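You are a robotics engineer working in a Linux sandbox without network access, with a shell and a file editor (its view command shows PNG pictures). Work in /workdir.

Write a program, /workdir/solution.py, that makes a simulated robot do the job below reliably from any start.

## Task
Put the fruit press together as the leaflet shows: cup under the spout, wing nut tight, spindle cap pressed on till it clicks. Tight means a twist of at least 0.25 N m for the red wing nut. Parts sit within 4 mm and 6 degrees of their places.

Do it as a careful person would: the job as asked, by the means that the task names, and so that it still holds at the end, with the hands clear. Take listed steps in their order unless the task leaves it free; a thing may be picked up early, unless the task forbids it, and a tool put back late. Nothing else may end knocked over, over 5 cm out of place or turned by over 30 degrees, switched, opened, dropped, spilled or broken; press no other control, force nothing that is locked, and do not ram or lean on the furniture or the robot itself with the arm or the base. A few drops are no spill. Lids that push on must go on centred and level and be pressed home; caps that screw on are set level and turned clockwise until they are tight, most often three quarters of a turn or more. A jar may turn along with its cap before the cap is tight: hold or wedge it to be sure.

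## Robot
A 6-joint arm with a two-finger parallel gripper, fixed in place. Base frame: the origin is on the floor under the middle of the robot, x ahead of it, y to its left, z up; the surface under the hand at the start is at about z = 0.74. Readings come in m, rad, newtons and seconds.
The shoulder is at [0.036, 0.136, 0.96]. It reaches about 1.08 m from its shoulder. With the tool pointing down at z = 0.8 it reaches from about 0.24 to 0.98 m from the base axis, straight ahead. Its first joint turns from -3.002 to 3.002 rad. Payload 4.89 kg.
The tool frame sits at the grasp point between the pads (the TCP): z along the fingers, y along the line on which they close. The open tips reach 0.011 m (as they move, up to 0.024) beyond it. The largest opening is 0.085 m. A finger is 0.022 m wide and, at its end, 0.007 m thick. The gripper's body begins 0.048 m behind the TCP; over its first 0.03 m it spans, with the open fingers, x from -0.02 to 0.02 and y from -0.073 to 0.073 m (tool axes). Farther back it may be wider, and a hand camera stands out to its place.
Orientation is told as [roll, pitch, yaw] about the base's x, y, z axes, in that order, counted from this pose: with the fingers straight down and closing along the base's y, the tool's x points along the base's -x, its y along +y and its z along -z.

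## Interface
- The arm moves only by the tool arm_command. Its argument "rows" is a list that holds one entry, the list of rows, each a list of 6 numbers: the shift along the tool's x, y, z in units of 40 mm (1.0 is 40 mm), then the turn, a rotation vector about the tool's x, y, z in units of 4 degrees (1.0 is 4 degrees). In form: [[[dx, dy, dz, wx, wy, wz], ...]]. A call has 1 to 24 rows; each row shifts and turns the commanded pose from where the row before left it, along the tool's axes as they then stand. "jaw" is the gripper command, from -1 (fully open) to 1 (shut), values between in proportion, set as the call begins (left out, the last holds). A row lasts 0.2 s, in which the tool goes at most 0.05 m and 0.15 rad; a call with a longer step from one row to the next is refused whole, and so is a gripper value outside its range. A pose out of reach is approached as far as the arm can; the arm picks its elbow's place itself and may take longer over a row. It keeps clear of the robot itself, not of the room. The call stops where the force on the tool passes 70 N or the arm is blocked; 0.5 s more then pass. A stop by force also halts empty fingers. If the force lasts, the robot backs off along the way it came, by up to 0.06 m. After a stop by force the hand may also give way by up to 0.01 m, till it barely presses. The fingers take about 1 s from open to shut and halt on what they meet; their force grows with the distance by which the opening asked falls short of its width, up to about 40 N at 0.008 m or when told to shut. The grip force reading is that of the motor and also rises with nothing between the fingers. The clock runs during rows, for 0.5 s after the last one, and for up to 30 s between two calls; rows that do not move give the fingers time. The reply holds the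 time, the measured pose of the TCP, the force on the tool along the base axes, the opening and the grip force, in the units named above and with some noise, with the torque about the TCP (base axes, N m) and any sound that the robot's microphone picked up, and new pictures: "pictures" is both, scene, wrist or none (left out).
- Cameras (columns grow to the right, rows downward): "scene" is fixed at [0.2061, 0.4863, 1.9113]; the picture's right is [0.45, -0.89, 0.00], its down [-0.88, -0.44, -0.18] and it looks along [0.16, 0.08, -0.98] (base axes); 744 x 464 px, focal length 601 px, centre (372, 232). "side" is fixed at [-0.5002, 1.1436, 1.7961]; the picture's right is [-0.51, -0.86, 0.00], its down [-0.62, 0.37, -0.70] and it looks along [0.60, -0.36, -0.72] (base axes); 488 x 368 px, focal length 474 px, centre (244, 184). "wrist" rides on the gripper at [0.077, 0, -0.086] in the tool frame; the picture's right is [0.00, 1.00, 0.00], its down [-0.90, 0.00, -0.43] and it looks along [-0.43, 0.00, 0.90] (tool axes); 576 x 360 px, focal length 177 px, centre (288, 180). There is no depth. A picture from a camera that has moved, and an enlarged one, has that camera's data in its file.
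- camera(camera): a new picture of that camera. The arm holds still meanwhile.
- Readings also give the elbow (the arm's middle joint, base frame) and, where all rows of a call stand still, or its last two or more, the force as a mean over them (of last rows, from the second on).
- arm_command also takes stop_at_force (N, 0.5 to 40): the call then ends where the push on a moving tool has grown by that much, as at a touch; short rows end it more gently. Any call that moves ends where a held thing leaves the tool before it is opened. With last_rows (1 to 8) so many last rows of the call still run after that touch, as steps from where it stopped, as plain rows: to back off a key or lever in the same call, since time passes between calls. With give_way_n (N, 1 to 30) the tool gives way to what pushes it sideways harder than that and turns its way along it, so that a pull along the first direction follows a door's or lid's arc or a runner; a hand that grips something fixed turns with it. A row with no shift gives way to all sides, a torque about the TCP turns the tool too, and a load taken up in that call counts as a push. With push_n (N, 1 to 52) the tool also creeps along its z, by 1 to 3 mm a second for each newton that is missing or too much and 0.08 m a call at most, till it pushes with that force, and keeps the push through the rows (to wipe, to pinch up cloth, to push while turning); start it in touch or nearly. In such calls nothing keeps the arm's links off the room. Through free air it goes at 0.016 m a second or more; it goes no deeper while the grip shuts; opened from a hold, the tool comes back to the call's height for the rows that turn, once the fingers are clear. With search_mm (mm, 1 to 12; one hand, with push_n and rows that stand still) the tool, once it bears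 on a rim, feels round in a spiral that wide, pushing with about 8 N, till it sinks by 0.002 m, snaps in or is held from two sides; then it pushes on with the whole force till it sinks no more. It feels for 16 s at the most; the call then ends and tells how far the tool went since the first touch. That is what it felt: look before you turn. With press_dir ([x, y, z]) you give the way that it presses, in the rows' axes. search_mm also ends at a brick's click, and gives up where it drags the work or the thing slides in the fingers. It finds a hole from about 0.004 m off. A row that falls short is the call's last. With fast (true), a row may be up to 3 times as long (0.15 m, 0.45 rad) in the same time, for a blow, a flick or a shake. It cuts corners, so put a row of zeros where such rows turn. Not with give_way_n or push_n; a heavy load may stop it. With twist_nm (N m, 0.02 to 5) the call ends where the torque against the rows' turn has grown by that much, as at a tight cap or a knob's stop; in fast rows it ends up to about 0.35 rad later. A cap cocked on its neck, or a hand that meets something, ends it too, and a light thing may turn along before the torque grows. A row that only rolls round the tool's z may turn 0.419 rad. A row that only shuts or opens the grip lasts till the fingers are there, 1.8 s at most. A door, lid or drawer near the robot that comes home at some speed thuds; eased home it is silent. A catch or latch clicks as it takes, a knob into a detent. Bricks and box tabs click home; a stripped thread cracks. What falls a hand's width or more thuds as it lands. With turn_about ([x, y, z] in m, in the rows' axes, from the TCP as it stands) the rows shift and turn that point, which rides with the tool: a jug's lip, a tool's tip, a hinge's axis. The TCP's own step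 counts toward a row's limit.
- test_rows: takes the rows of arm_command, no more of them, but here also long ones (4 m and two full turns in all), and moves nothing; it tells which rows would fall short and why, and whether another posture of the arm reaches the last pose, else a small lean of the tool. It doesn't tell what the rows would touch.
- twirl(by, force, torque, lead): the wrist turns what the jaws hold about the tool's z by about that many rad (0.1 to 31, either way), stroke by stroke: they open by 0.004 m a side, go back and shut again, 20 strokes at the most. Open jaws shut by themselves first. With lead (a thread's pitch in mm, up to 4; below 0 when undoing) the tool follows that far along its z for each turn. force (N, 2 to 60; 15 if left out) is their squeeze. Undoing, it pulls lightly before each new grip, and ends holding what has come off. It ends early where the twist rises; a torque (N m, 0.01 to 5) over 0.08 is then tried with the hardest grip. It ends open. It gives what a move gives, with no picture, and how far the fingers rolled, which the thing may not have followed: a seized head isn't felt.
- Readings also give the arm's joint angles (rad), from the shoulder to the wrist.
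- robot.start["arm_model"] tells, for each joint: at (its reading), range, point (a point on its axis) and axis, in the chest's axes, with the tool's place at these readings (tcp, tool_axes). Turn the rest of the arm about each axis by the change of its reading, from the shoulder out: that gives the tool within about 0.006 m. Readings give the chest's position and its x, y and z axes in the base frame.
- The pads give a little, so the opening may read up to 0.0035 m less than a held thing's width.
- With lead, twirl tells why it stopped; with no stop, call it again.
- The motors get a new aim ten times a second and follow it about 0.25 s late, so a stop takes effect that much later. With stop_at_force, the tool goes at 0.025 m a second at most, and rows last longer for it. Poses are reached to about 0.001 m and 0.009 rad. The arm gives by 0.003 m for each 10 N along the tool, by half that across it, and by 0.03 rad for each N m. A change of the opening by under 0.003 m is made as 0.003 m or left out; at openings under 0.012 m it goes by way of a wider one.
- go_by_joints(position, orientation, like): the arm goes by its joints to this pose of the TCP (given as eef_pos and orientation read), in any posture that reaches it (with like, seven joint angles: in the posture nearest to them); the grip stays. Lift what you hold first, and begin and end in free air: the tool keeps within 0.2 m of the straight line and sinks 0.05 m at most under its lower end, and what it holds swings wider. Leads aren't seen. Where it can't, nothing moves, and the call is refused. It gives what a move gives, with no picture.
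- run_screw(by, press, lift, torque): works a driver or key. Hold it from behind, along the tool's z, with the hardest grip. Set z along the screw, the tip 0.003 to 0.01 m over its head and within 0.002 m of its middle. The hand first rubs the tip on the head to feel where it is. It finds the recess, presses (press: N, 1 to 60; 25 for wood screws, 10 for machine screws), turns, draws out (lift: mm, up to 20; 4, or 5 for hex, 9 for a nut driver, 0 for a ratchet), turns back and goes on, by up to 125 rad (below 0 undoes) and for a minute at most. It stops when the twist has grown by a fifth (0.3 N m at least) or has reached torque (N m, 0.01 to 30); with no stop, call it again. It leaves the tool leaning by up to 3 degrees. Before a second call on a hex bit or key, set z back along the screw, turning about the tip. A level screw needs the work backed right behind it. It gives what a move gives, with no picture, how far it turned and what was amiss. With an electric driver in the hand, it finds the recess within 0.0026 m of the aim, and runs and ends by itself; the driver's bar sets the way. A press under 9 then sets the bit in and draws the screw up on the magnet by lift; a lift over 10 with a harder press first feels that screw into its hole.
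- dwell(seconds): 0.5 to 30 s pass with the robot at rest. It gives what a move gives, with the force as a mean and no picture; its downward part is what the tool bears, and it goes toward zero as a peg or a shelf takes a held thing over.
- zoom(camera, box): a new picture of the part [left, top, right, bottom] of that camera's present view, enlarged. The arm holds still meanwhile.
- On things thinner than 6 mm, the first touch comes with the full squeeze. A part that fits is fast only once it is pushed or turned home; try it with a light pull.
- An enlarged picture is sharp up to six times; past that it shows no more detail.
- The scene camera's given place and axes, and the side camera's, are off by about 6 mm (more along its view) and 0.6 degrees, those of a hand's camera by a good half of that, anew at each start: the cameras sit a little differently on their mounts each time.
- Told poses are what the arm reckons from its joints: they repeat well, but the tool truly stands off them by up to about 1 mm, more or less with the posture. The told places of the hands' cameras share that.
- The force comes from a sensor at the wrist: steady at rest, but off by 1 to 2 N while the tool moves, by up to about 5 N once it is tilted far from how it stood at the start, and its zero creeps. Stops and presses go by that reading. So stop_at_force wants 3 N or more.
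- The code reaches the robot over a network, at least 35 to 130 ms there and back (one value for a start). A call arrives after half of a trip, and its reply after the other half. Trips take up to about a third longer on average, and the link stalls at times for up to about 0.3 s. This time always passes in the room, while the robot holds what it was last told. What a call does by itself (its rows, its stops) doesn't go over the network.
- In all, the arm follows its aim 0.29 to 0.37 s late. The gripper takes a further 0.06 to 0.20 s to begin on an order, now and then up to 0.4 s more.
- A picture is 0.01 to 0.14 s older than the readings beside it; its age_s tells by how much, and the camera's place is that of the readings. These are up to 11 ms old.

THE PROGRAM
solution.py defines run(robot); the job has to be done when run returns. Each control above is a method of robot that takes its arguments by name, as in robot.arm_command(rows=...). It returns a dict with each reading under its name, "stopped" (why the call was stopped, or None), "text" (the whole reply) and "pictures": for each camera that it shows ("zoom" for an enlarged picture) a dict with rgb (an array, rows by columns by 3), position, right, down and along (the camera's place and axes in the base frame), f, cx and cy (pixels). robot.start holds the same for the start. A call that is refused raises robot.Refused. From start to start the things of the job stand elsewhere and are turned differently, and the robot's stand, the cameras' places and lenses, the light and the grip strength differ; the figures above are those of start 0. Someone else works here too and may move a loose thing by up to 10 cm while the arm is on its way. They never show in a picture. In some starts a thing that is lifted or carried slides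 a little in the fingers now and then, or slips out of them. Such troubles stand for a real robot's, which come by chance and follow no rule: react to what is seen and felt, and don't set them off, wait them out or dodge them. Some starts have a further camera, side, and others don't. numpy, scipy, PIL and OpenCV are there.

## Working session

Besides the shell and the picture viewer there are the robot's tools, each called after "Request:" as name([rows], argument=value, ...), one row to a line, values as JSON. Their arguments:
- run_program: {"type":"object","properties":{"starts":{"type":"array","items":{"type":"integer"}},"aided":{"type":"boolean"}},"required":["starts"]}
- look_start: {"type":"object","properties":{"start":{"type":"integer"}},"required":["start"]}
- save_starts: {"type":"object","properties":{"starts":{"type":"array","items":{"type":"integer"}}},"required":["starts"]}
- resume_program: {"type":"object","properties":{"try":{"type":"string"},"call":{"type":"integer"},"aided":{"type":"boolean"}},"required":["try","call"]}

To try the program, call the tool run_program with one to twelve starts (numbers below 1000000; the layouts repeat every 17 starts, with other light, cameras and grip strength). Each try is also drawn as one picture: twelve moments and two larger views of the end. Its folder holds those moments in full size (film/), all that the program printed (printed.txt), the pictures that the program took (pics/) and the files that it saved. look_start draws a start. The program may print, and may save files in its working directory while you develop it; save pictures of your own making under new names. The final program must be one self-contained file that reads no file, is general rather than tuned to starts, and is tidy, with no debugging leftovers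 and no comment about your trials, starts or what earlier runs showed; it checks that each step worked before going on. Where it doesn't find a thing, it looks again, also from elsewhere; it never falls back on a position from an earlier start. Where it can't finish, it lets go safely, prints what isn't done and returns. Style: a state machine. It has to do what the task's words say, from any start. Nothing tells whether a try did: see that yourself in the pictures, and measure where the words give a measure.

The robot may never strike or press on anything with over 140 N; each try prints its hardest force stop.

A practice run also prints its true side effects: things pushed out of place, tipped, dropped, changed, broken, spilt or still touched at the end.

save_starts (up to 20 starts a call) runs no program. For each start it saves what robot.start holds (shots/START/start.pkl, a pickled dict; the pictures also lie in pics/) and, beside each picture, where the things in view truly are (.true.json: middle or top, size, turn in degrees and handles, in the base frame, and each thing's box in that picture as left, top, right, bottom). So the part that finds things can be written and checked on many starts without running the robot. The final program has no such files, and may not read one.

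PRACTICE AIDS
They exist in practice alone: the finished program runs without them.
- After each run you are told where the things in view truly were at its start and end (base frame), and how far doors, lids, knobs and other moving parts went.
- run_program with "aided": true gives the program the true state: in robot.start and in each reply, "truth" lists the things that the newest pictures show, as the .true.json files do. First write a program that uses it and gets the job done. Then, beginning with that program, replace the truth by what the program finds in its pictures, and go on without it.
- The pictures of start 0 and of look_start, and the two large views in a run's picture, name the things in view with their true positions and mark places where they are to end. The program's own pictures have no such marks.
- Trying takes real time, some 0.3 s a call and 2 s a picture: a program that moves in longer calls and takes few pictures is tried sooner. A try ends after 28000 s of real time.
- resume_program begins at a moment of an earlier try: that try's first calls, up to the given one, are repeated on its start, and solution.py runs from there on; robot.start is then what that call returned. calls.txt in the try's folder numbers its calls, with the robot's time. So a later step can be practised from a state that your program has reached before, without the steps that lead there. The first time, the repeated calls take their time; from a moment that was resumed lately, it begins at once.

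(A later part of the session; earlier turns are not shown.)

```bash
cd /workdir && ls && wc -l src/*.py dev/*.py && cat src/00_head.py src/10_geometry.py src/20_models.py
```

```text
__pycache__
dev
mont.py
pics
runs
shots
solution.py
src
start0
    10 src/00_head.py
   195 src/10_geometry.py
   117 src/20_models.py
    64 src/30_robot_model.py
   322 src/40_vision.py
    87 src/50_planning.py
    94 src/60_arm.py
   256 src/70_job.py
    17 dev/c1.py
    20 dev/col.py
    16 dev/d1.py
    12 dev/d2.py
    23 dev/e1.py
    45 dev/e2.py
    15 dev/e3.py
    73 dev/explib.py
    21 dev/f1.py
    19 dev/f2.py
   104 dev/fitlib.py
    15 dev/g1.py
    98 dev/hooks.py
    13 dev/lf.py
    12 dev/lf2.py
  1159 dev/lib.py
    35 dev/models.py
    12 dev/ms.py
    21 dev/p1.py
    17 dev/survey0.py
     4 dev/t2.py
    31 dev/tri.py
    32 dev/truth.py
  2959 total
"""Assembles the fruit press as its leaflet shows. Lengths are in mm, angles in rad, poses are 4x4 matrices."""
import functools
import itertools
from collections import Counter, namedtuple

import cv2
import numpy as np
from scipy.spatial import ConvexHull
from scipy.spatial.distance import cdist
from scipy.spatial.transform import Rotation
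# ---------------------------------------------------------------- geometry

X, Y, Z = np.eye(3)


def unit(v):
    return np.asarray(v, float) / np.linalg.norm(v)


def wrap(angle, period=2 * np.pi):
    return (angle + period / 2) % period - period / 2


def heading(angle):
    return np.array([np.cos(angle), np.sin(angle), 0.0])


def pose(shift=(0, 0, 0), turn=(0, 0, 0)):
    """A 4x4 pose from a shift and a rotation vector."""
    T = np.eye(4)
    T[:3, :3] = cv2.Rodrigues(np.asarray(turn, float))[0]
    T[:3, 3] = shift
    return T


def flat(x, y, z, yaw=0.0):
    return pose((x, y, z), (0, 0, yaw))


def frame(origin, y_axis, z_axis):
    T = np.eye(4)
    T[:3, :3] = np.c_[np.cross(y_axis, z_axis), y_axis, z_axis]
    T[:3, 3] = origin
    return T


inverse = np.linalg.inv


def carry(T, points):
    return np.asarray(points, float) @ T[:3, :3].T + T[:3, 3]


def shifted(T, by):
    return pose(by) @ T


def turned(T, turn, about):
    """T turned by a rotation vector of the outer frame about a point of that frame."""
    return pose(about, turn) @ pose(-np.asarray(about, float)) @ T


def turn_of(T):
    return Rotation.from_matrix(T[:3, :3]).as_rotvec()


def yaw_of(T):
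    return np.arctan2(T[1, 0] - T[0, 1], T[0, 0] + T[1, 1])


def tilt_of(T):
    return np.arccos(np.clip(T[2, 2], -1, 1))


def gap(A, B):
    """Distance and angle between two poses."""
    return np.linalg.norm(A[:3, 3] - B[:3, 3]), np.linalg.norm(turn_of(inverse(A) @ B))


def between(A, B, share):
    T = A @ pose(turn=share * turn_of(inverse(A) @ B))
    T[:3, 3] = A[:3, 3] + share * (B[:3, 3] - A[:3, 3])
    return T


def box(xs, ys, zs):
    return np.array(list(itertools.product(xs, ys, zs)), float)


def prism(outline, zs):
    return np.array([(x, y, z) for x, y in outline for z in zs], float)


def lathe(profile, sides=24, angles=None):
    """Corners of a convex solid of revolution, from (radius, height) pairs."""
    angles = np.arange(sides) * 2 * np.pi / sides if angles is None else angles
    widen = 1 + (angles[1] - angles[0]) ** 2 / 12
    return np.array([(r * widen * np.cos(a), r * widen * np.sin(a), z) for r, z in profile for a in angles])


def tube(profile, sides=16, skip=0.0):
    """A hollow solid of revolution as convex wedges, open over +-skip about its x axis."""
    cuts = np.linspace(skip, 2 * np.pi - skip, sides + 1)
    return [lathe(profile, angles=cuts[i:i + 2]) for i in range(sides)]


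def around(solids, count):
    return [carry(flat(0, 0, 0, 2 * np.pi * i / count), s) for i in range(count) for s in solids]


class Shape:
    """A rigid thing as a union of convex solids, each with the name of its colour."""

    def __init__(self, **solids):
        self.solids = [np.asarray(s, float) for group in solids.values() for s in group]
        self.colours = np.array([name for name, group in solids.items() for _ in group])
        self.planes, ends, normals, first = [], [], [], 0
        for corners in self.solids:
            hull = ConvexHull(corners)
            _, unique = np.unique(np.round(hull.equations, 4), axis=0, return_index=True)
            self.planes.append(hull.equations[unique])
            face = hull.equations[:, :3]
            for i, neighbours in enumerate(hull.neighbors):
                for k, j in enumerate(neighbours):
                    if j > i and face[i] @ face[j] < 0.9999:
                        ends.append(first + np.delete(hull.simplices[i], k))
                        normals.append((face[i], face[j]))
            first += len(corners)
        self.corners = np.vstack(self.solids)
        self.edge_ends, self.edge_normals = np.array(ends), np.array(normals)
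        self.centres = np.array([(s.min(0) + s.max(0)) / 2 for s in self.solids])
        self.radii = np.array([np.linalg.norm(s - c, axis=1).max() for s, c in zip(self.solids, self.centres)])
        self.middle = (self.corners.min(0) + self.corners.max(0)) / 2
        self.radius = np.linalg.norm(self.corners - self.middle, axis=1).max()

    def skeleton(self):
        """Points along the edges, a few mm apart."""
        points = np.vstack([np.linspace(a, b, int(np.linalg.norm(b - a) / 5) + 2) for a, b in self.corners[self.edge_ends]])
        return points[np.unique(np.round(points / 2.5), axis=0, return_index=True)[1]]

    def cast(self, eye, rays):
        """Distance to the first hit of each unit ray, the normal there and the solid hit (-1: none)."""
        depth, normal, solid = np.full(len(rays), np.inf), np.zeros((len(rays), 3)), np.full(len(rays), -1)
        to = self.centres - eye
        near = (to @ rays.T) ** 2 > ((to ** 2).sum(1) - self.radii ** 2)[:, None]
        for i in np.flatnonzero(near.any(1)):
            k, planes = np.flatnonzero(near[i]), self.planes[i]
            slope = rays[k] @ planes[:, :3].T + 1e-12
            t = -(planes[:, :3] @ eye + planes[:, 3]) / slope
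            enters = np.where(slope < 0, t, -np.inf)
            face, t_in = enters.argmax(1), enters.max(1)
            hit = (t_in < np.where(slope > 0, t, np.inf).min(1)) & (t_in > 0) & (t_in < depth[k])
            depth[k[hit]], normal[k[hit]], solid[k[hit]] = t_in[hit], planes[face[hit], :3], i
        return depth, normal, solid

    def distance(self, points, within):
        """A lower bound of each point's distance from the shape, up to `within`; below 0 inside."""
        least = np.full(len(points), float(within))
        near = cdist(self.centres, points) < self.radii[:, None] + within
        for i in np.flatnonzero(near.any(1)):
            planes = self.planes[i]
            least[near[i]] = np.minimum(least[near[i]], (points[near[i]] @ planes[:, :3].T + planes[:, 3]).max(1))
        return least


class Thing:
    """A shape at a place. It may ride on another thing, and it is fitted to pictures about its pivot."""

    def __init__(self, shape, place, kind=None, carrier=None):
        self.shape, self.place, self.kind, self.carrier = shape, place, kind, carrier
        self.pivot = np.eye(4)

    @property
    def middle(self):
        return carry(self.place, self.shape.middle)

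    @property
    def corners(self):
        return carry(self.place, self.shape.corners)

    def at(self, place):
        return Thing(self.shape, place, self.kind)

    def cast(self, eye, rays):
        return self.shape.cast(carry(inverse(self.place), eye), rays @ self.place[:3, :3])

    def distance(self, points, within):
        points = points[np.linalg.norm(points - self.middle, axis=1) < self.shape.radius + within]
        return self.shape.distance(carry(inverse(self.place), points), within).min(initial=within)

    def apart(self, other, within):
        """The room between two things, up to `within`."""
        if np.linalg.norm(self.middle - other.middle) > self.shape.radius + other.shape.radius + within:
            return within
        return min(a.distance(carry(b.place, b.shape.skeleton), within) for a, b in ((self, other), (other, self)))


def joined(base, riders):
    """A thing and those that ride on it, as one."""
    solids = {}
    for thing in [base] + list(riders):
        for colour, solid in zip(thing.shape.colours, thing.shape.solids):
            solids.setdefault(str(colour), []).append(carry(inverse(base.place) @ thing.place, solid))
    return Thing(Shape(**solids), base.place, base.kind)
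# ---------------------------------------------------------------- the parts
# Each part is drawn standing on z = 0. The stand's origin lies under the spindle and its x axis points at the cup.

TABLE = 740.0
PAN_FLOOR, THREAD_TOP, SPINDLE_TOP = 84.0, 198.0, 211.0
STAVE_CIRCLE = 62.0

# A way to take a part: where the pads' lowest point lies, the line on which they close, the way the
# fingers point, the part's width there and the opening with which the hand comes.
Pinch = namedtuple('Pinch', 'tip across down width opening')


class Kind:
    """A sort of part: its shape, in how many turns about z it looks the same (0: in all), and its pinches."""

    def __init__(self, name, shape, turns, pinches=()):
        self.name, self.shape, self.turns, self.pinches = name, shape, turns, list(pinches)

    def yaws(self, step):
        """The turns about z that look different, about `step` apart."""
        period = 2 * np.pi / self.turns if self.turns else step
        return np.linspace(0, period, round(period / step), endpoint=False)


def all_round(pinch, count):
    turns = [flat(0, 0, 0, 2 * np.pi * i / count) for i in range(count)]
    return [Pinch(*(carry(T, v) for v in pinch[:3]), *pinch[3:]) for T in turns]


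def stand_shape():
    ring = tube([(27.5, 14), (30.5, 14), (32.2, 19), (29.2, 19)], 24)
    posts = [box((84, 95), (15.1 * s, 20 * s), (80, 97)) for s in (-1, 1)]
    return Shape(oak=[box((-76, 160), (-72, 72), (0, 14))] + [s + 124 * X for s in ring],
                 red=[lathe([(56, 74), (56, 80)], 40), lathe([(46, 14), (46, 19), (42, 22)], 32),
                      lathe([(20, 22), (20, 74)]), box((40, 95), (-20, 20), (74, 80))] + posts,
                 steel=[lathe([(7.2, 80), (7.2, THREAD_TOP)]),
                        lathe([(6, THREAD_TOP), (6, SPINDLE_TOP - 1.5), (4.5, SPINDLE_TOP)])])


def pan_shape():
    wall = tube([(73.1, 0), (75.6, 0), (81.3, 22), (78.3, 22)], 30, skip=0.165)
    floor = tube([(8.5, 0), (73, 0), (73, 4), (8.5, 4)], 10)
    boss = tube([(8.5, 4), (12, 4), (12, 16), (8.5, 16)], 16)
    ribs = around([box((-2, 2), (10, 48), (4, 10))], 2)
    spout = [box((74, 118), (11 * s, 14 * s), (0, 20)) for s in (-1, 1)] + [box((68, 118), (-11, 11), (0, 4))]
    return Shape(white=wall + floor + boss + ribs + spout)


def cage_shape():
    def band(profile):
        return [(r, side * r * np.tan(np.pi / 10), z) for r, z in profile for side in (-1, 1)]

    def hoop(low, top):
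        side = np.array([(57, 14.75, low), (67, 14.75, low), (57, 14.75, top - 5), (67, 14.75, top - 5),
                         (55.8, 15.95, top), (68.2, 15.95, top)])
        return [band([(55, low), (57, low), (57, top - 5), (55.8, top), (55, top)]),
                band([(69, low), (67, low), (67, top - 5), (68.2, top), (69, top)]),
                np.vstack([side, carry(flat(0, 0, 0, np.pi / 5), side * (1, -1, 1))])]

    rod = lathe([(1.8, 14), (1.8, 54)], 8) + 65.7 * heading(np.pi / 10)
    return Shape(iron=around(hoop(0, 14) + hoop(54, 66) + [rod], 10))


def board_shape():
    def arc(first, last, count):
        return [53.3 * heading(a)[:2] for a in np.linspace(first, last, count)]

    notch, end = np.arcsin(13 / 53.3), np.arccos(2.5 / 53.3)
    wing = prism([(2.5, 13)] + arc(notch, end, 9), (0, 14))
    middle = prism([(13, 13), (13, -13)] + arc(-notch, notch, 4), (0, 14))
    ridges = [box((18, 38), ys, (36, 42)) for ys in ((-35, -32), (-8, 8), (32, 35))]
    return Shape(oak=[wing, wing * (1, -1, 1), middle, box((18, 38), (-35, 35), (14, 36))] + ridges)


def nut_shape():
    wing = [(x, side * (7 - (x - 14) * 0.07), z) for side in (-1, 1)
            for x, z in ((14, 2.5), (46, 10), (46, 24), (40, 26), (14, 19))]
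    return Shape(red=tube([(8, 0), (16, 0), (16, 20), (8, 20)], 24) + around([wing], 2))


def leaflet_shape():
    """The sheet leans back along +x. Low ridges stand for the lines between its panels, patches for the drawings."""
    lines = [prism([(0, y - 1), (-0.4, y), (0, y + 1)], (6, 265)) for y in (-102.5, 0, 102.5)]
    lines += [prism([(0, z - 1), (-0.4, z), (0, z + 1)], (-205, 205))[:, (0, 2, 1)] for z in (92, 178, 265)]
    patch = np.vstack([box((0,), (-28, 28), (-20, 20)), -0.5 * X])
    drawings = [patch + (0, y, z) for y in (-154, -51, 51, 154) for z in (33, 120, 206)]
    lean = pose((0, 0, 5), (0, np.pi / 6, 0))
    return Shape(white=[carry(lean, solid) for solid in [box((0, 0.5), (-210, 210), (0, 297))] + lines],
                 ink=[carry(lean, solid) for solid in drawings])


def rim_pinches():
    lean = np.radians(14.3)
    rim = Pinch(np.array([75.9, 0, 6.5]), heading(0) * np.cos(lean) - Z * np.sin(lean),
                -heading(0) * np.sin(lean) - Z * np.cos(lean), 2.7, 22)
    return all_round(rim, 24)[2:-1]


STAND = Kind('stand', stand_shape(), 1)
LEAFLET = Kind('leaflet', leaflet_shape(), 1)
RACK = Kind('rack', Shape(walnut=[box((-117, 117), (-41.5, 41.5), (0, 28))]), 2)
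RACK_SLOTS = [flat(45 * i, 24 * j, 8) for j in (-1, 1) for i in range(-2, 3)]
CUP = Kind('cup', Shape(blue=tube([(22.5, 0), (25, 0), (28, 52), (25.5, 52)], 24) + [lathe([(24, 0), (24, 3)])]), 0,
           all_round(Pinch(30 * Z, Y, -Z, 55, 76), 12)[:6])
PAN = Kind('pan', pan_shape(), 1, rim_pinches())
CAGE = Kind('cage', cage_shape(), 10, all_round(Pinch(np.array([62, 0, 54.5]), X, -Z, 14, 32), 10))
STAVE = Kind('stave', Shape(pine=[box((-14, 14), (-4.5, 4.5), (0, 88))]), 2, [Pinch(70 * Z, Y, -Z, 9, 24)])
BOARD = Kind('board', board_shape(), 1, [Pinch(np.array([28, 0, 36.8]), Y, -Z, 16, 31),
                                         Pinch(np.array([28, 0, 22]), X, -Z, 20, 42)])
BLOCK = Kind('block', Shape(walnut=[box((-38, 38), (-10, 10), (0, 38))]), 2,
             [Pinch(np.array([x, 0, 25]), Y, -Z, 20, 38) for x in (-23, 0, 23)] + [Pinch(15 * Z, X, -Z, 76, 85)])
PLATE = Kind('plate', Shape(black=tube([(8.7, 0), (38, 0), (38, 6), (8.7, 6)], 24)
                            + tube([(8.7, 6), (15, 6), (15, 22), (8.7, 22)], 24)), 0,
             all_round(Pinch(8.5 * Z, Y, -Z, 30, 50), 12)[:6])
NUT = Kind('wing nut', nut_shape(), 2, [Pinch(4 * Z, Y, -Z, 32, 52)])
CAP = Kind('cap', Shape(black=[lathe([(11, 0), (11, 12), (8, 15)])]), 0,
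           all_round(Pinch(3 * Z, Y, -Z, 22, 42), 12)[:6])
```

```bash
cd /workdir && cat src/30_robot_model.py src/40_vision.py
```

```text
# ---------------------------------------------------------------- the robot's build

SHOULDER = np.array([60.0, 0.0, 960.0])
UPPER_ARM, FOREARM, SIDE_OFFSET, WRIST_LINK, TOOL_LENGTH = 425.0, 392.0, 134.0, 100.0, 242.0
REACH = 808.0
ROLL_RANGE = 2.95
FULL_OPENING = 85.3
CAMERA_MOUNT = pose((76.7, 0, -86.0), (0, -np.arcsin(0.4303), 0)) @ flat(0, 0, 0, np.pi / 2)

Posture = namedtuple('Posture', 'swing stretch roll joints')


def posture(tool):
    """The arm for a tool pose: first joint, distance from shoulder to wrist, last joint, and where the joints lie."""
    wrist = tool[:3, 3] - TOOL_LENGTH * tool[:3, 2] - SHOULDER
    swing = np.arctan2(wrist[1], wrist[0]) - np.arcsin(SIDE_OFFSET / max(np.hypot(*wrist[:2]), SIDE_OFFSET))
    side = heading(swing + np.pi / 2)
    back = unit(np.cross(side, tool[:3, 2]))
    knuckle = wrist + WRIST_LINK * back
    end = knuckle - SIDE_OFFSET * side
    stretch = np.linalg.norm(end)
    along = min((UPPER_ARM ** 2 - FOREARM ** 2 + stretch ** 2) / (2 * stretch), UPPER_ARM)
    elbow = (along * end + np.sqrt(UPPER_ARM ** 2 - along ** 2) * np.cross(end, side)) / stretch
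    roll = -np.arctan2(np.cross(tool[:3, 0], back) @ tool[:3, 2], tool[:3, 0] @ back)
    return Posture(swing, stretch, roll, SHOULDER + np.array([wrist + 90 * tool[:3, 2], wrist, knuckle, end, elbow]))


def reachable(tool):
    arm = posture(tool)
    return 300 < arm.stretch < REACH and abs(arm.roll) < ROLL_RANGE and tool[2, 2] < -0.4


def drawn_in(tool):
    """The pose, moved toward the robot as far as it takes to reach it."""
    for _ in range(100):
        arm = posture(tool)
        if arm.stretch < REACH:
            break
        tool = shifted(tool, -4 * heading(arm.swing))
    return tool


def fingertip(opening):
    """How far the fingers' ends lie beyond the TCP."""
    return np.sqrt(57.5 ** 2 - (37 - (FULL_OPENING - opening) / 2) ** 2) - 33


@functools.lru_cache(maxsize=None)
def hand_shape(opening):
    half, tip = opening / 2, fingertip(opening)

    def link(first, last, radius, depths):
        return [(side * depth, y + radius * np.cos(a), z + radius * np.sin(a)) for side in (-1, 1)
                for (y, z), depth in zip((first, last), depths) for a in (np.arange(8) + 0.5) * np.pi / 4]

    pad = [(side * x, y, z) for side in (-1, 1) for y in (half, half + 6.6)
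           for x, z in ((11, tip - 37.5), (11, tip - 2.5), (8.5, tip))]
    joint, pin = (half + 8.3, tip - 44.5), (half + 26, tip - 50.5)
    finger = [pad, box((-7.3, 7.3), (half + 6.6, half + 13.8), (tip - 38, tip - 6)), link(joint, pin, 6, (7.5, 7.5)),
              link(joint, (13.2, -77.5), 6, (13.5, 20)), link(pin, (61, tip - 94 - opening / 15), 6, (13, 13))]
    body = [np.vstack([box((-12, 12), (-22, 22), (-49,)), box((-24, 24), (-42, 42), (-83, -100))]),
            lathe([(38, -95), (38, -150)], 12), box((-54, -32), (-17, 17), (-121, -82))]
    stalk = [box((30, 95), (-13, 13), (-125, -88))]
    return Shape(black=around(finger, 2) + body, camera=stalk)
# ---------------------------------------------------------------- seeing

# Bounds on log(red / green), log(blue / green) and log(brightness), each counted from the room's grey.
COLOURS = {
    'red': ((0.6, -0.5, -2.5), (2.5, 0.25, 1)),
    'blue': ((-2, 0.15, -3.5), (-0.1, 2, 1)),
    'oak': ((0.17, -0.6, -1.8), (0.42, -0.26, 0.3)),
    'walnut': ((0.18, -0.33, -1.8), (0.55, -0.09, 0.1)),
    'pine': ((0.05, -0.4, -1), (0.21, -0.15, 0.7)),
    'white': ((-0.08, -0.16, 0.05), (0.1, 0.05, 2)),
    'ink': ((0.02, -0.6, -2), (2.5, -0.07, 0.15)),
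    'iron': ((-0.12, -0.1, -1.6), (0.1, 0.14, -0.27)),
    'black': ((-0.25, -0.3, -9), (0.25, 0.3, -1.1)),
}

# How far a thing may stand from where it is thought to be: along and about its own x, y and z.
ON_TABLE = np.array([15, 15, 0.2, 0.002, 0.002, 0.2])
IN_HAND = np.array([4, 1, 4, 0.03, 0.1, 0.03])
ANY_WAY = np.array([6, 6, 6, 0.08, 0.08, 0.15])
CAMERA_PLAY = np.array([4, 4, 4, 0.007, 0.007, 0.007])


def grey_of(picture):
    return np.median(np.log(picture['rgb'].reshape(-1, 3) + 6.0), axis=0)


def camera_pose(picture):
    axes = Rotation.from_matrix(np.c_[picture['right'], picture['down'], picture['along']])
    return pose(1000 * np.asarray(picture['position']), axes.as_rotvec())


def sample(image, pixels):
    """The image's values at sub-pixel places of any array shape; 0 outside it."""
    rows = pixels.reshape(len(pixels), -1, 2).astype(np.float32)
    return cv2.remap(image, rows, None, cv2.INTER_LINEAR).reshape(pixels.shape[:-1] + image.shape[2:])


class View:
    """A picture, its camera, and the things such as the hand that stand in its way."""

    def __init__(self, picture, correction, grey, screens=()):
        self.place = camera_pose(picture) @ correction
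        self.focal, self.centre = picture['f'], np.array([picture['cx'], picture['cy']]) - 0.5
        self.rgb, self.grey, self.screens = picture['rgb'].astype(np.float32), grey, list(screens)
        self.size = np.array(self.rgb.shape[1::-1])
        self.slopes, self.colour = map(functools.lru_cache(maxsize=None), (self.slopes, self.colour))

    @property
    def eye(self):
        return self.place[:3, 3]

    def project(self, points):
        local = carry(inverse(self.place), points)
        return local[..., :2] / np.maximum(local[..., 2:], 1.0) * self.focal + self.centre

    def rays(self, pixels):
        rays = np.c_[(pixels - self.centre) / self.focal, np.ones(len(pixels))] @ self.place[:3, :3].T
        return rays / np.linalg.norm(rays, axis=1)[:, None]

    def shows(self, pixels):
        return ((pixels > 3) & (pixels < self.size - 4)).all(-1)

    def scale(self, thing):
        """Pixels to the mm at a thing."""
        return self.focal / np.linalg.norm(thing.middle - self.eye)

    def slopes(self, blur):
        logs = cv2.GaussianBlur(np.log(self.rgb + 20), (0, 0), blur)
        return cv2.Sobel(logs, -1, 1, 0, scale=blur / 8), cv2.Sobel(logs, -1, 0, 1, scale=blur / 8)

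    def contrast(self, pixels, normals, blur=0.9):
        """The change of colour along the normals at these pixels."""
        along_x, along_y = (sample(slope, pixels) for slope in self.slopes(blur))
        return along_x * normals[..., :1] + along_y * normals[..., 1:]

    def edges(self):
        """Per pixel, the edge's direction as cosine and sine of the doubled angle, times its clearness."""
        along_x, along_y = self.slopes(0.9)
        doubled = np.dstack([(along_y ** 2 - along_x ** 2).sum(2), -2 * (along_x * along_y).sum(2)])
        return doubled / (np.linalg.norm(doubled, axis=2, keepdims=True) + 0.05 ** 2)

    def colour(self, name):
        logs = np.log(cv2.GaussianBlur(self.rgb, (0, 0), 1) + 6) - self.grey
        tones = logs @ np.array([[1, -1, 0], [0, -1, 1], [1 / 3, 1 / 3, 1 / 3]]).T
        return cv2.inRange(tones, *COLOURS[name]).astype(np.float32) / 255

    def cover(self, things):
        """A mask of the pixels that these things and the screens fill."""
        mask = np.zeros(self.rgb.shape[:2], np.uint8)
        for thing in list(things) + self.screens:
            for solid in thing.shape.solids:
                pixels = self.project(carry(thing.place, solid)).clip(-1e4, 1e4)
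                cv2.fillConvexPoly(mask, cv2.convexHull(np.round(pixels).astype(np.int32)), 1)
        return mask

    def unhidden(self, points, others):
        """Which of the points lie in the picture with nothing in front of them."""
        free = self.shows(self.project(points))
        away = np.linalg.norm(points - self.eye, axis=1)
        rays = (points - self.eye) / away[:, None]
        for other in self.screens + list(others):
            to = other.middle - self.eye
            near = free & ((rays @ to) ** 2 > to @ to - other.shape.radius ** 2)
            if near.any():
                free[near] = other.cast(self.eye, rays[near])[0] > away[near] - 1.5
        return free


class Outline:
    """Points on those edges of a thing that a view shows, in the thing's own frame."""

    def __init__(self, view, thing, others=(), most=500, spacing=3):
        self.view, self.thing = view, thing
        shape, eye = thing.shape, carry(inverse(thing.place), view.eye)
        first, last = shape.corners[shape.edge_ends.T]
        facing = np.einsum('ekc,ec->ek', shape.edge_normals, eye - first) > 0
        sharp = shape.edge_normals.prod(1).sum(1) < 0.93
        edges = np.flatnonzero((facing[:, 0] != facing[:, 1]) | (sharp & facing.any(1)))
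        first, span = first[edges], (last - first)[edges]
        lengths = np.linalg.norm(np.cross(span, first - eye), axis=1) / ((first - eye) ** 2).sum(1) * view.focal
        ends = np.cumsum(lengths)
        marks = np.arange(1, ends[-1], max(spacing, ends[-1] / most / 4))
        k = np.searchsorted(ends, marks)
        points, span = first[k] + span[k] * (1 - (ends[k] - marks) / lengths[k])[:, None], span[k]

        # An edge is real, and not a seam between two solids, where depth or slope differs on its two sides.
        side = np.cross(points - eye, span)
        side *= 0.04 / np.linalg.norm(side, axis=1)[:, None]
        rays = np.vstack([points + side, points - side]) - eye
        away = np.linalg.norm(rays, axis=1)
        depth, normal, _ = shape.cast(eye, rays / away[:, None])
        behind, normal = (depth - away).reshape(2, -1), normal.reshape(2, -1, 3)
        real = (abs(behind.min(0)) < 0.6) & ((behind.max(0) > 2) | (normal.prod(0).sum(1) < 0.87))
        points, span = points[real], span[real]
        seen = view.unhidden(carry(thing.place, points), [other for other in others if other is not thing])
        self.points, self.tangents = points[seen], span[seen] / np.linalg.norm(span[seen], axis=1)[:, None]
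        self.seen = seen.sum() / max(len(seen), 1)

    def pixels(self, place):
        """Where the points lie in the picture, and the edges' normals there."""
        pixels = self.view.project(carry(place, self.points))
        along = self.view.project(carry(place, self.points + 0.01 * self.tangents)) - pixels
        return pixels, along[:, ::-1] * (-1, 1) / (np.linalg.norm(along, axis=1)[:, None] + 1e-12)

    def strength(self, place, blur):
        pixels, normals = self.pixels(place)
        contrast = np.linalg.norm(self.view.contrast(pixels, normals, blur), axis=-1)
        return np.mean(contrast / (contrast + 0.06))

    def match(self, reach):
        """For each point: the picture's normal, how many pixels along it the real edge lies, and its weight."""
        pixels, normals = self.pixels(self.thing.place)
        steps = np.arange(-2 * reach, 2 * reach + 0.1, 0.5)
        line = pixels[:, None] + steps[:, None] * normals[:, None]
        beside = 1.5 * normals[:, None, ::-1] * (-1, 1)
        slopes = [sum(sample(slope, line + k * beside) for k in (-1, 0, 1)) / 3 for slope in self.view.slopes(0.9)]
        profile = np.linalg.norm(slopes[0] * normals[:, :1, None] + slopes[1] * normals[:, 1:, None], axis=-1)
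        aligned = (profile ** 2 / (np.square(slopes).sum((0, 3)) + 1e-9))[:, 1:-1] ** 4
        left, here, right = profile[:, :-2], profile[:, 1:-1], profile[:, 2:]
        peak = (here >= left) * (here > right) * aligned
        merit = peak * here / (here + 0.08) * np.exp(-0.5 * (steps[1:-1] / reach) ** 2)
        best = np.arange(len(merit)), merit.argmax(1)
        left, here, right = left[best], here[best], right[best]
        offsets = steps[1:-1][best[1]] + 0.25 * ((left - right) / np.minimum(left - 2 * here + right, -1e-9)).clip(-1, 1)
        return normals, offsets, peak[best] * here ** 2 / (here ** 2 + 0.03 ** 2)

    def support(self):
        """The share of the outline under which the picture has an edge."""
        if len(self.points) < 8:
            return 0.0
        leeway = max(1.0, 0.5 * self.view.scale(self.thing))
        _, offsets, weights = self.match(leeway)
        return np.mean(np.exp(-(offsets / leeway) ** 4) * np.sqrt(weights))


def fit(things, views, others, play, reaches=(4, 2.5, 1.5, 1), camera_play=None):
    """Moves the things till their outlines lie on the views' edges, which are sought within each reach in turn.

    With camera_play the views' common camera moves too, and its move is returned."""
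    def states():
        return [thing.place @ thing.pivot for thing in things] + [camera]

    camera = np.eye(4)
    priors = states()
    spreads = np.concatenate([play] * len(things) + [np.full(6, 1e-9) if camera_play is None else camera_play])
    for turn, reach in enumerate(reaches):
        if turn % 3 == 0:
            outlines = [(i, Outline(view, thing, others)) for i, thing in enumerate(things) for view in views]
        moved = [inverse(prior) @ now for prior, now in zip(priors, states())]
        normal = np.diag(spreads ** -2.0)
        pull = -np.concatenate([np.r_[T[:3, 3], turn_of(T)] for T in moved]) / spreads ** 2
        for i, outline in outlines:
            if len(outline.points) < 8:
                continue
            view, thing = outline.view, outline.thing
            pixels = np.clip(reach * view.scale(thing), 1.2, 30)
            across, offsets, weights = outline.match(pixels)
            weights *= (1 + (offsets / (0.7 * pixels)) ** 2) ** -2 / pixels ** 2
            relative = inverse(view.place) @ thing.place
            local = carry(relative, outline.points)
            rate = np.c_[across, -(across * local[:, :2]).sum(1) / local[:, 2]] * view.focal / local[:, 2:]
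            own = rate @ (relative @ thing.pivot)[:3, :3]
            levers = carry(inverse(thing.pivot), outline.points)
            slope = np.c_[own, np.cross(levers, own), -rate, -np.cross(local, rate)]
            index = np.r_[6 * i:6 * i + 6, -6:0]
            normal[np.ix_(index, index)] += slope.T @ (slope * weights[:, None])
            pull[index] += slope.T @ (weights * offsets)
        *steps, camera_step = [pose(s[:3], s[3:]) for s in np.linalg.solve(normal, pull).reshape(-1, 6)]
        for thing, step in zip(things, steps):
            thing.place = thing.place @ thing.pivot @ step @ inverse(thing.pivot)
        camera = camera @ camera_step
        for view in views:
            view.place = view.place @ camera_step
    return camera


def sweep(thing, view, others, places, spacing):
    """Puts the thing at that one of the places, about `spacing` apart, where its outline meets the most contrast."""
    outline = Outline(view, thing, others, most=200)
    if len(outline.points) >= 8:
        blur = max(0.9, round(0.5 * spacing * view.scale(thing), 1))
        thing.place = max(places, key=lambda place: outline.strength(place, blur))


def nearby(place, span, spacing):
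    steps = np.arange(-span, span + 0.1, spacing)
    return [shifted(place, (x, y, 0)) for x in steps for y in steps]


def surface(view, thing, others=(), most=60):
    """Points on the thing's visible surface, and the names of their colours."""
    corners = view.project(thing.corners).clip(0, view.size)
    pixels = np.stack(np.meshgrid(*np.linspace(corners.min(0), corners.max(0), most).T), -1).reshape(-1, 2)
    rays = view.rays(pixels)
    depth, _, solid = thing.cast(view.eye, rays)
    hit = (solid >= 0) & np.isin(thing.shape.colours[solid], list(COLOURS))
    points, names = view.eye + rays[hit] * depth[hit, None], thing.shape.colours[solid[hit]]
    seen = view.unhidden(points, [other for other in others if other is not thing])
    return points[seen], names[seen]


def colour_share(view, thing, others=()):
    """The share of the thing's visible surface that has the right colour."""
    points, names = surface(view, thing, others, 30)
    shares = [sample(view.colour(name), view.project(points[names == name])).mean() for name in set(names)]
    return np.prod(shares) ** (1 / len(shares)) if shares else 0.0


def marks_from_above(thing, step):
    """What the thing shows from straight above: per channel, points about its middle and their values."""
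    size = int(2 * thing.shape.radius / step) + 4
    above = dict(position=(thing.middle + 1e4 * Z) / 1000, right=X, down=-Y, along=-Z, f=1e4 / step,
                 cx=size / 2 + 4, cy=size / 2 + 4, rgb=np.zeros((size + 8, size + 8, 3)))
    view = View(above, np.eye(4), 0)
    points, names = surface(view, thing)
    marks = {name: (points[names == name], np.ones((names == name).sum()) / (names == name).sum() / len(set(names))) for name in set(names)}
    outline = Outline(view, thing, spacing=0.7)
    along = outline.tangents @ thing.place[:3, :3].T @ (1, 1j, 0)
    marks['edge'] = carry(thing.place, outline.points), along ** 2 / len(along)
    return {name: (points - thing.middle * (1, 1, 0), values) for name, (points, values) in marks.items()}


def guesses(view, thing, known, area, step, count):
    """The places in an area (centre, radius) where the view's colours and edges best resemble the thing's."""
    half = int(thing.shape.radius / step) + 2
    cells = int(area[1] / step) + half
    offsets = np.arange(-cells, cells + 1) * step
    ground = np.stack(np.meshgrid(area[0][0] + offsets, area[0][1] + offsets, [0]), -1)[:, :, 0]
    unexplained = 1 - view.cover(known)
    blur = step * view.focal / np.linalg.norm(view.eye - (*area[0][:2], TABLE)) / 2

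    def plan(name, height):
        pixels = view.project(ground + height * Z)
        if name != 'edge':
            image = sample(view.colour(name) * unexplained, pixels)
            return image - 0.8 * cv2.GaussianBlur(image, (0, 0), half / 3)
        edges = sample(cv2.GaussianBlur(view.edges * unexplained[..., None], (0, 0), blur), pixels) @ (1, 1j)
        x_axis = np.gradient(pixels, axis=1) @ (1, 1j)
        return max(1, blur) * edges * np.exp(-2j * np.angle(x_axis))

    yaws = thing.kind.yaws(np.radians(9))
    if thing.kind is LEAFLET:
        yaws = np.arctan2(area[0][1], area[0][0]) + np.linspace(-0.9, 0.9, 29)
    merit = np.zeros((len(yaws),) + ground.shape[:2], np.float32)
    for name, (points, values) in marks_from_above(thing, step).items():
        levels = np.round(points[:, 2] / (4 * step))
        for level in set(levels):
            image, layer = plan(name, points[levels == level, 2].mean()), levels == level
            for i, yaw in enumerate(yaws):
                column, row, _ = np.round(carry(flat(0, 0, 0, yaw), points[layer]) / step + half).astype(int).T
                kernel = np.zeros((2 * half + 1,) * 2, complex)
                np.add.at(kernel, (row, column), values[layer] * np.exp(2j * yaw * (name == 'edge')))
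                merit[i] += cv2.filter2D(np.float32(image.real), -1, kernel.real)
                if name == 'edge':
                    merit[i] -= cv2.filter2D(np.float32(image.imag), -1, kernel.imag)

    merit *= np.hypot(*np.meshgrid(offsets, offsets)) < area[1]
    found = []
    while len(found) < count and merit.max() > 0.15:
        i, row, column = np.unravel_index(merit.argmax(), merit.shape)
        found.append(flat(*ground[row, column, :2], 0, yaws[i]) @ shifted(thing.place, -thing.middle * (1, 1, 0)))
        apart = abs(np.arange(len(yaws)) - i)
        merit[np.ix_(np.minimum(apart, len(yaws) - apart) <= len(yaws) // 8,
                     abs(offsets - offsets[row]) < half * step / 2, abs(offsets - offsets[column]) < half * step / 2)] = 0
    return found


def likeness(view, thing, others):
    """From 0 to 1, how well the view bears out that the thing is at its place."""
    outline = Outline(view, thing, others)
    return outline.support() * np.sqrt(colour_share(view, thing, others)) * min(1, 2 * outline.seen)


def detect(view, thing, known, area, count=5):
    """Copies of a resting thing wherever in the area the view may show it, each with its likeness."""
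    step, found = max(2.0, thing.shape.radius / 25), []
    for place in guesses(view, thing, known, area, step, count):
        candidate = thing.at(place)
        fit([candidate], [view], known, ON_TABLE, (1.5 * step, step, step / 2, 1.5, 1))
        found.append((likeness(view, candidate, known), candidate))
    return found
```

```bash
cd /workdir && cat src/50_planning.py src/60_arm.py
```

```text
# ---------------------------------------------------------------- planning

# How the hand holds a part: the tool's pose in the part's frame, the pinch, and how far the tool leans.
Hold = namedtuple('Hold', 'tool pinch pitch')
LET_GO = 3.5


def hand_at(tool, opening):
    return Thing(hand_shape(round(opening)), tool)


def room(tool, opening, things, load=None, within=25):
    """The least room that the hand, the arm and a held thing (placed in the tool's frame) have among the things."""
    joints = posture(tool).joints
    arm = np.vstack([np.linspace(a, b, 6) for a, b in zip(joints, joints[1:])])
    moving = [hand_at(tool, opening)] + ([load.at(tool @ load.place)] if load else [])
    least = min([arm[:, 2].min() - 65 - TABLE] + [part.corners[:, 2].min() - TABLE for part in moving])
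    for thing in things:
        least = min([least, thing.distance(arm, within + 65) - 65] + [part.apart(thing, within) for part in moving])
    return least


def holds(kind, pitches):
    for pinch, pitch, flip in itertools.product(kind.pinches, pitches, (1, -1)):
        down = carry(pose(turn=pitch * pinch.across), pinch.down)
        corner = max(10 * np.cos(pitch) + 8.5 * abs(np.sin(pitch)), 7.5 * np.cos(pitch) + 11 * abs(np.sin(pitch)))
        pad_middle = pinch.tip - corner * pinch.down
        yield Hold(frame(pad_middle - (fingertip(pinch.width) - 10) * down, flip * pinch.across, down), pinch, pitch)


def awkwardness(tool, opening, things):
    """What it costs to put the hand there; infinite if it can't be done."""
    if not (reachable(tool) and reachable(shifted(tool, 50 * Z))):
        return np.inf
    free, arm = room(tool, opening, things, within=15), posture(tool)
    return 6 / (free + 1) + max(0, arm.stretch - 760) / 40 + 0.2 * abs(arm.roll) if free > 0.3 else np.inf


def best_hold(thing, goals, at_pick, at_goal):
    """The least awkward hold that serves both where the thing lies and at one of the goals, with that goal."""
    options = []
    for pitches in np.radians([0]), np.radians([-15, 15]), np.radians([-30, 30]), np.radians([-45, 45]):
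        costs = {}
        for hold in holds(thing.kind, pitches):
            cost = 6 * abs(hold.pitch) + awkwardness(thing.place @ hold.tool, hold.pinch.opening, at_pick)
            for goal in goals if cost < np.inf else ():
                key = tuple(np.round(goal @ hold.tool, 2).ravel())
                if key not in costs:
                    costs[key] = awkwardness(goal @ hold.tool, hold.pinch.width + LET_GO, at_goal)
                options.append((cost + costs[key], hold, goal))
        cost, hold, goal = min(options, key=lambda option: option[0], default=(np.inf, None, None))
        if cost < 6 * (max(pitches) + 0.5):
            break
    return (hold, goal) if cost < np.inf else None


def swing(start, end):
    """Poses along a straight way that turns the wrist the way round in which its range allows."""
    first, last = posture(start), posture(end)
    twist = (last.swing - first.swing) - (last.roll - first.roll)
    untwisted = turned(end, -twist * Z, end[:3, 3])
    distance, lean = gap(start, untwisted)
    count = int(max(distance / 40, (abs(twist) + lean) / 0.3)) + 1
    way = [between(start, untwisted, i / count) for i in range(count + 1)]
    return [drawn_in(turned(T, twist * i / count * Z, T[:3, 3])) for i, T in enumerate(way)]


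def route(start, end, opening, things, load=None):
    """The lowest level way from above one pose to above another that passes clear of the things."""
    lowest = max(start[2, 3], end[2, 3])
    for height in np.arange(lowest, TABLE + 460, 25):
        way = swing(*(shifted(T, (height - T[2, 3]) * Z) for T in (start, end)))
        margins = np.minimum(18, 6 + np.array([min(gap(T, way[0])[0], gap(T, way[-1])[0]) for T in way]) / 4)
        if all(room(T, opening, things, load, 20) > margin for T, margin in zip(way, margins)):
            return way
    return swing(*(shifted(T, (max(lowest, TABLE + 460) - T[2, 3]) * Z) for T in (start, end)))


def vantage(point, height, roll, things, lean=0.0):
    """A clear tool pose over a point, at least so high, with the wrist at about that roll."""
    outward = heading(np.arctan2(point[1], point[0]))
    level = frame((*point[:2], height), np.cross(Z, outward), -Z)
    level = turned(level, (posture(level).roll - roll) * Z, level[:3, 3])
    tool = turned(level, lean * np.cross(outward, Z), level[:3, 3])
    while room(drawn_in(tool), FULL_OPENING, things) < 20 and tool[2, 3] < TABLE + 460:
        tool = shifted(tool, 20 * Z)
    return drawn_in(tool)
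# ---------------------------------------------------------------- the robot

STILL = [0.0] * 6
ROW_SECONDS = 0.2


class Arm:
    """Moves the tool by poses. `tool` is where it was last sent, set right by each picture of the wrist camera."""

    def __init__(self, robot):
        self.robot = robot
        self.note(robot.start)
        self.tool = self.measured

    def note(self, reply):
        self.reply = reply
        axes = Rotation.from_euler('xyz', reply['orientation']) * Rotation.from_rotvec(np.pi * Y)
        self.measured = pose(1000 * np.array(reply['eef_pos']), axes.as_rotvec())
        self.opening = 1000 * reply['grip_width']
        self.force, self.torque = np.array(reply['force']), np.array(reply['wrist_torque'])

    def send(self, rows, **options):
        self.note(self.robot.arm_command(rows=[rows], **options))

    def follow(self, way, speed=220, spin=1.6, **options):
        """Goes through the poses at a speed in mm/s and rad/s, and tells whether it got to the end."""
        steps = [self.tool]
        for target in way:
            start = steps[-1]
            distance, angle = gap(start, target)
            rolls = distance < 0.1 and start[:3, 2] @ target[:3, 2] > 0.999999
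            turn = ROW_SECONDS * min(spin, 2.0 if rolls or options.get('fast') else 0.72)
            count = int(np.ceil(max(distance / (speed * ROW_SECONDS), angle / turn) - 1e-4))
            steps += [between(start, target, (i + 1) / count) for i in range(count)]
        for first in range(0, len(steps) - 1, 23):
            part = steps[first:first + 24]
            moves = [inverse(a) @ b for a, b in zip(part, part[1:])]
            self.send([[*map(float, T[:3, 3] / 40), *map(float, turn_of(T) / np.radians(4))] for T in moves] + [STILL],
                      **options)
            distance, angle = gap(self.measured, part[-1])
            if self.reply['stopped'] or distance > 8 or angle > 0.06:
                self.tool = self.measured
                return False
            self.tool = part[-1]
        return True

    def move(self, target, **options):
        return self.follow([target], **options)

    def rise(self, height, **options):
        """Straight up, and in toward the robot where the arm is too short for that."""
        count = int(height / 40) + 1
        return self.follow([drawn_in(shifted(self.tool, height * (i + 1) / count * Z)) for i in range(count)], **options)

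    def travel(self, target, things, load=None):
        """Up, across and down to the target."""
        way = route(self.tool, target, self.opening, things, load)
        return (self.rise(way[0][2, 3] - self.tool[2, 3])
                and self.follow(way, **({} if load else {'fast': True}))
                and self.follow([drawn_in(shifted(target, up * Z)) for up in np.arange(way[0][2, 3] - target[2, 3], 0, -40)]
                                + [target], speed=150))

    def open_to(self, opening):
        self.send([STILL], jaw=float(np.interp(opening, (0, 7.6, 20.8, 42.8, FULL_OPENING), (1, 0.8, 0.5, 0, -1))))


class Cameras:
    def __init__(self, robot, arm):
        self.robot, self.arm = robot, arm
        self.whole = robot.start['pictures']
        self.corrections = {name: np.eye(4) for name in self.whole}
        self.greys = {name: grey_of(picture) for name, picture in self.whole.items()}

    def look(self, name, points=None):
        """A new view from that camera, enlarged to frame the points if there are any."""
        if points is None:
            picture = self.robot.camera(camera=name)['pictures'][name]
        else:
            whole = View(self.whole[name], self.corrections[name], 0)
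            if name == 'wrist':
                whole.place = self.arm.tool @ CAMERA_MOUNT @ self.corrections[name]
            pixels = whole.project(points).clip(0, whole.size)
            size = whole.size * np.clip((np.ptp(pixels, axis=0) / whole.size).max(), 0.3, 1)
            corner = np.clip((pixels.min(0) + pixels.max(0) - size) / 2, 0, whole.size - size)
            picture = self.robot.zoom(camera=name, box=[int(v) for v in (*corner, *(corner + size))])['pictures']['zoom']
        if name == 'wrist':
            self.arm.tool = camera_pose(picture) @ inverse(CAMERA_MOUNT)
        return View(picture, self.corrections[name], self.greys[name], [hand_at(self.arm.tool, self.arm.opening)])


def about(things, margin):
    """Points that frame the things with a margin."""
    corners = np.vstack([thing.corners[::max(1, len(thing.corners) // 100)] for thing in things])
    return np.vstack([corners + margin * heading(a) for a in np.arange(4) * np.pi / 2])
```

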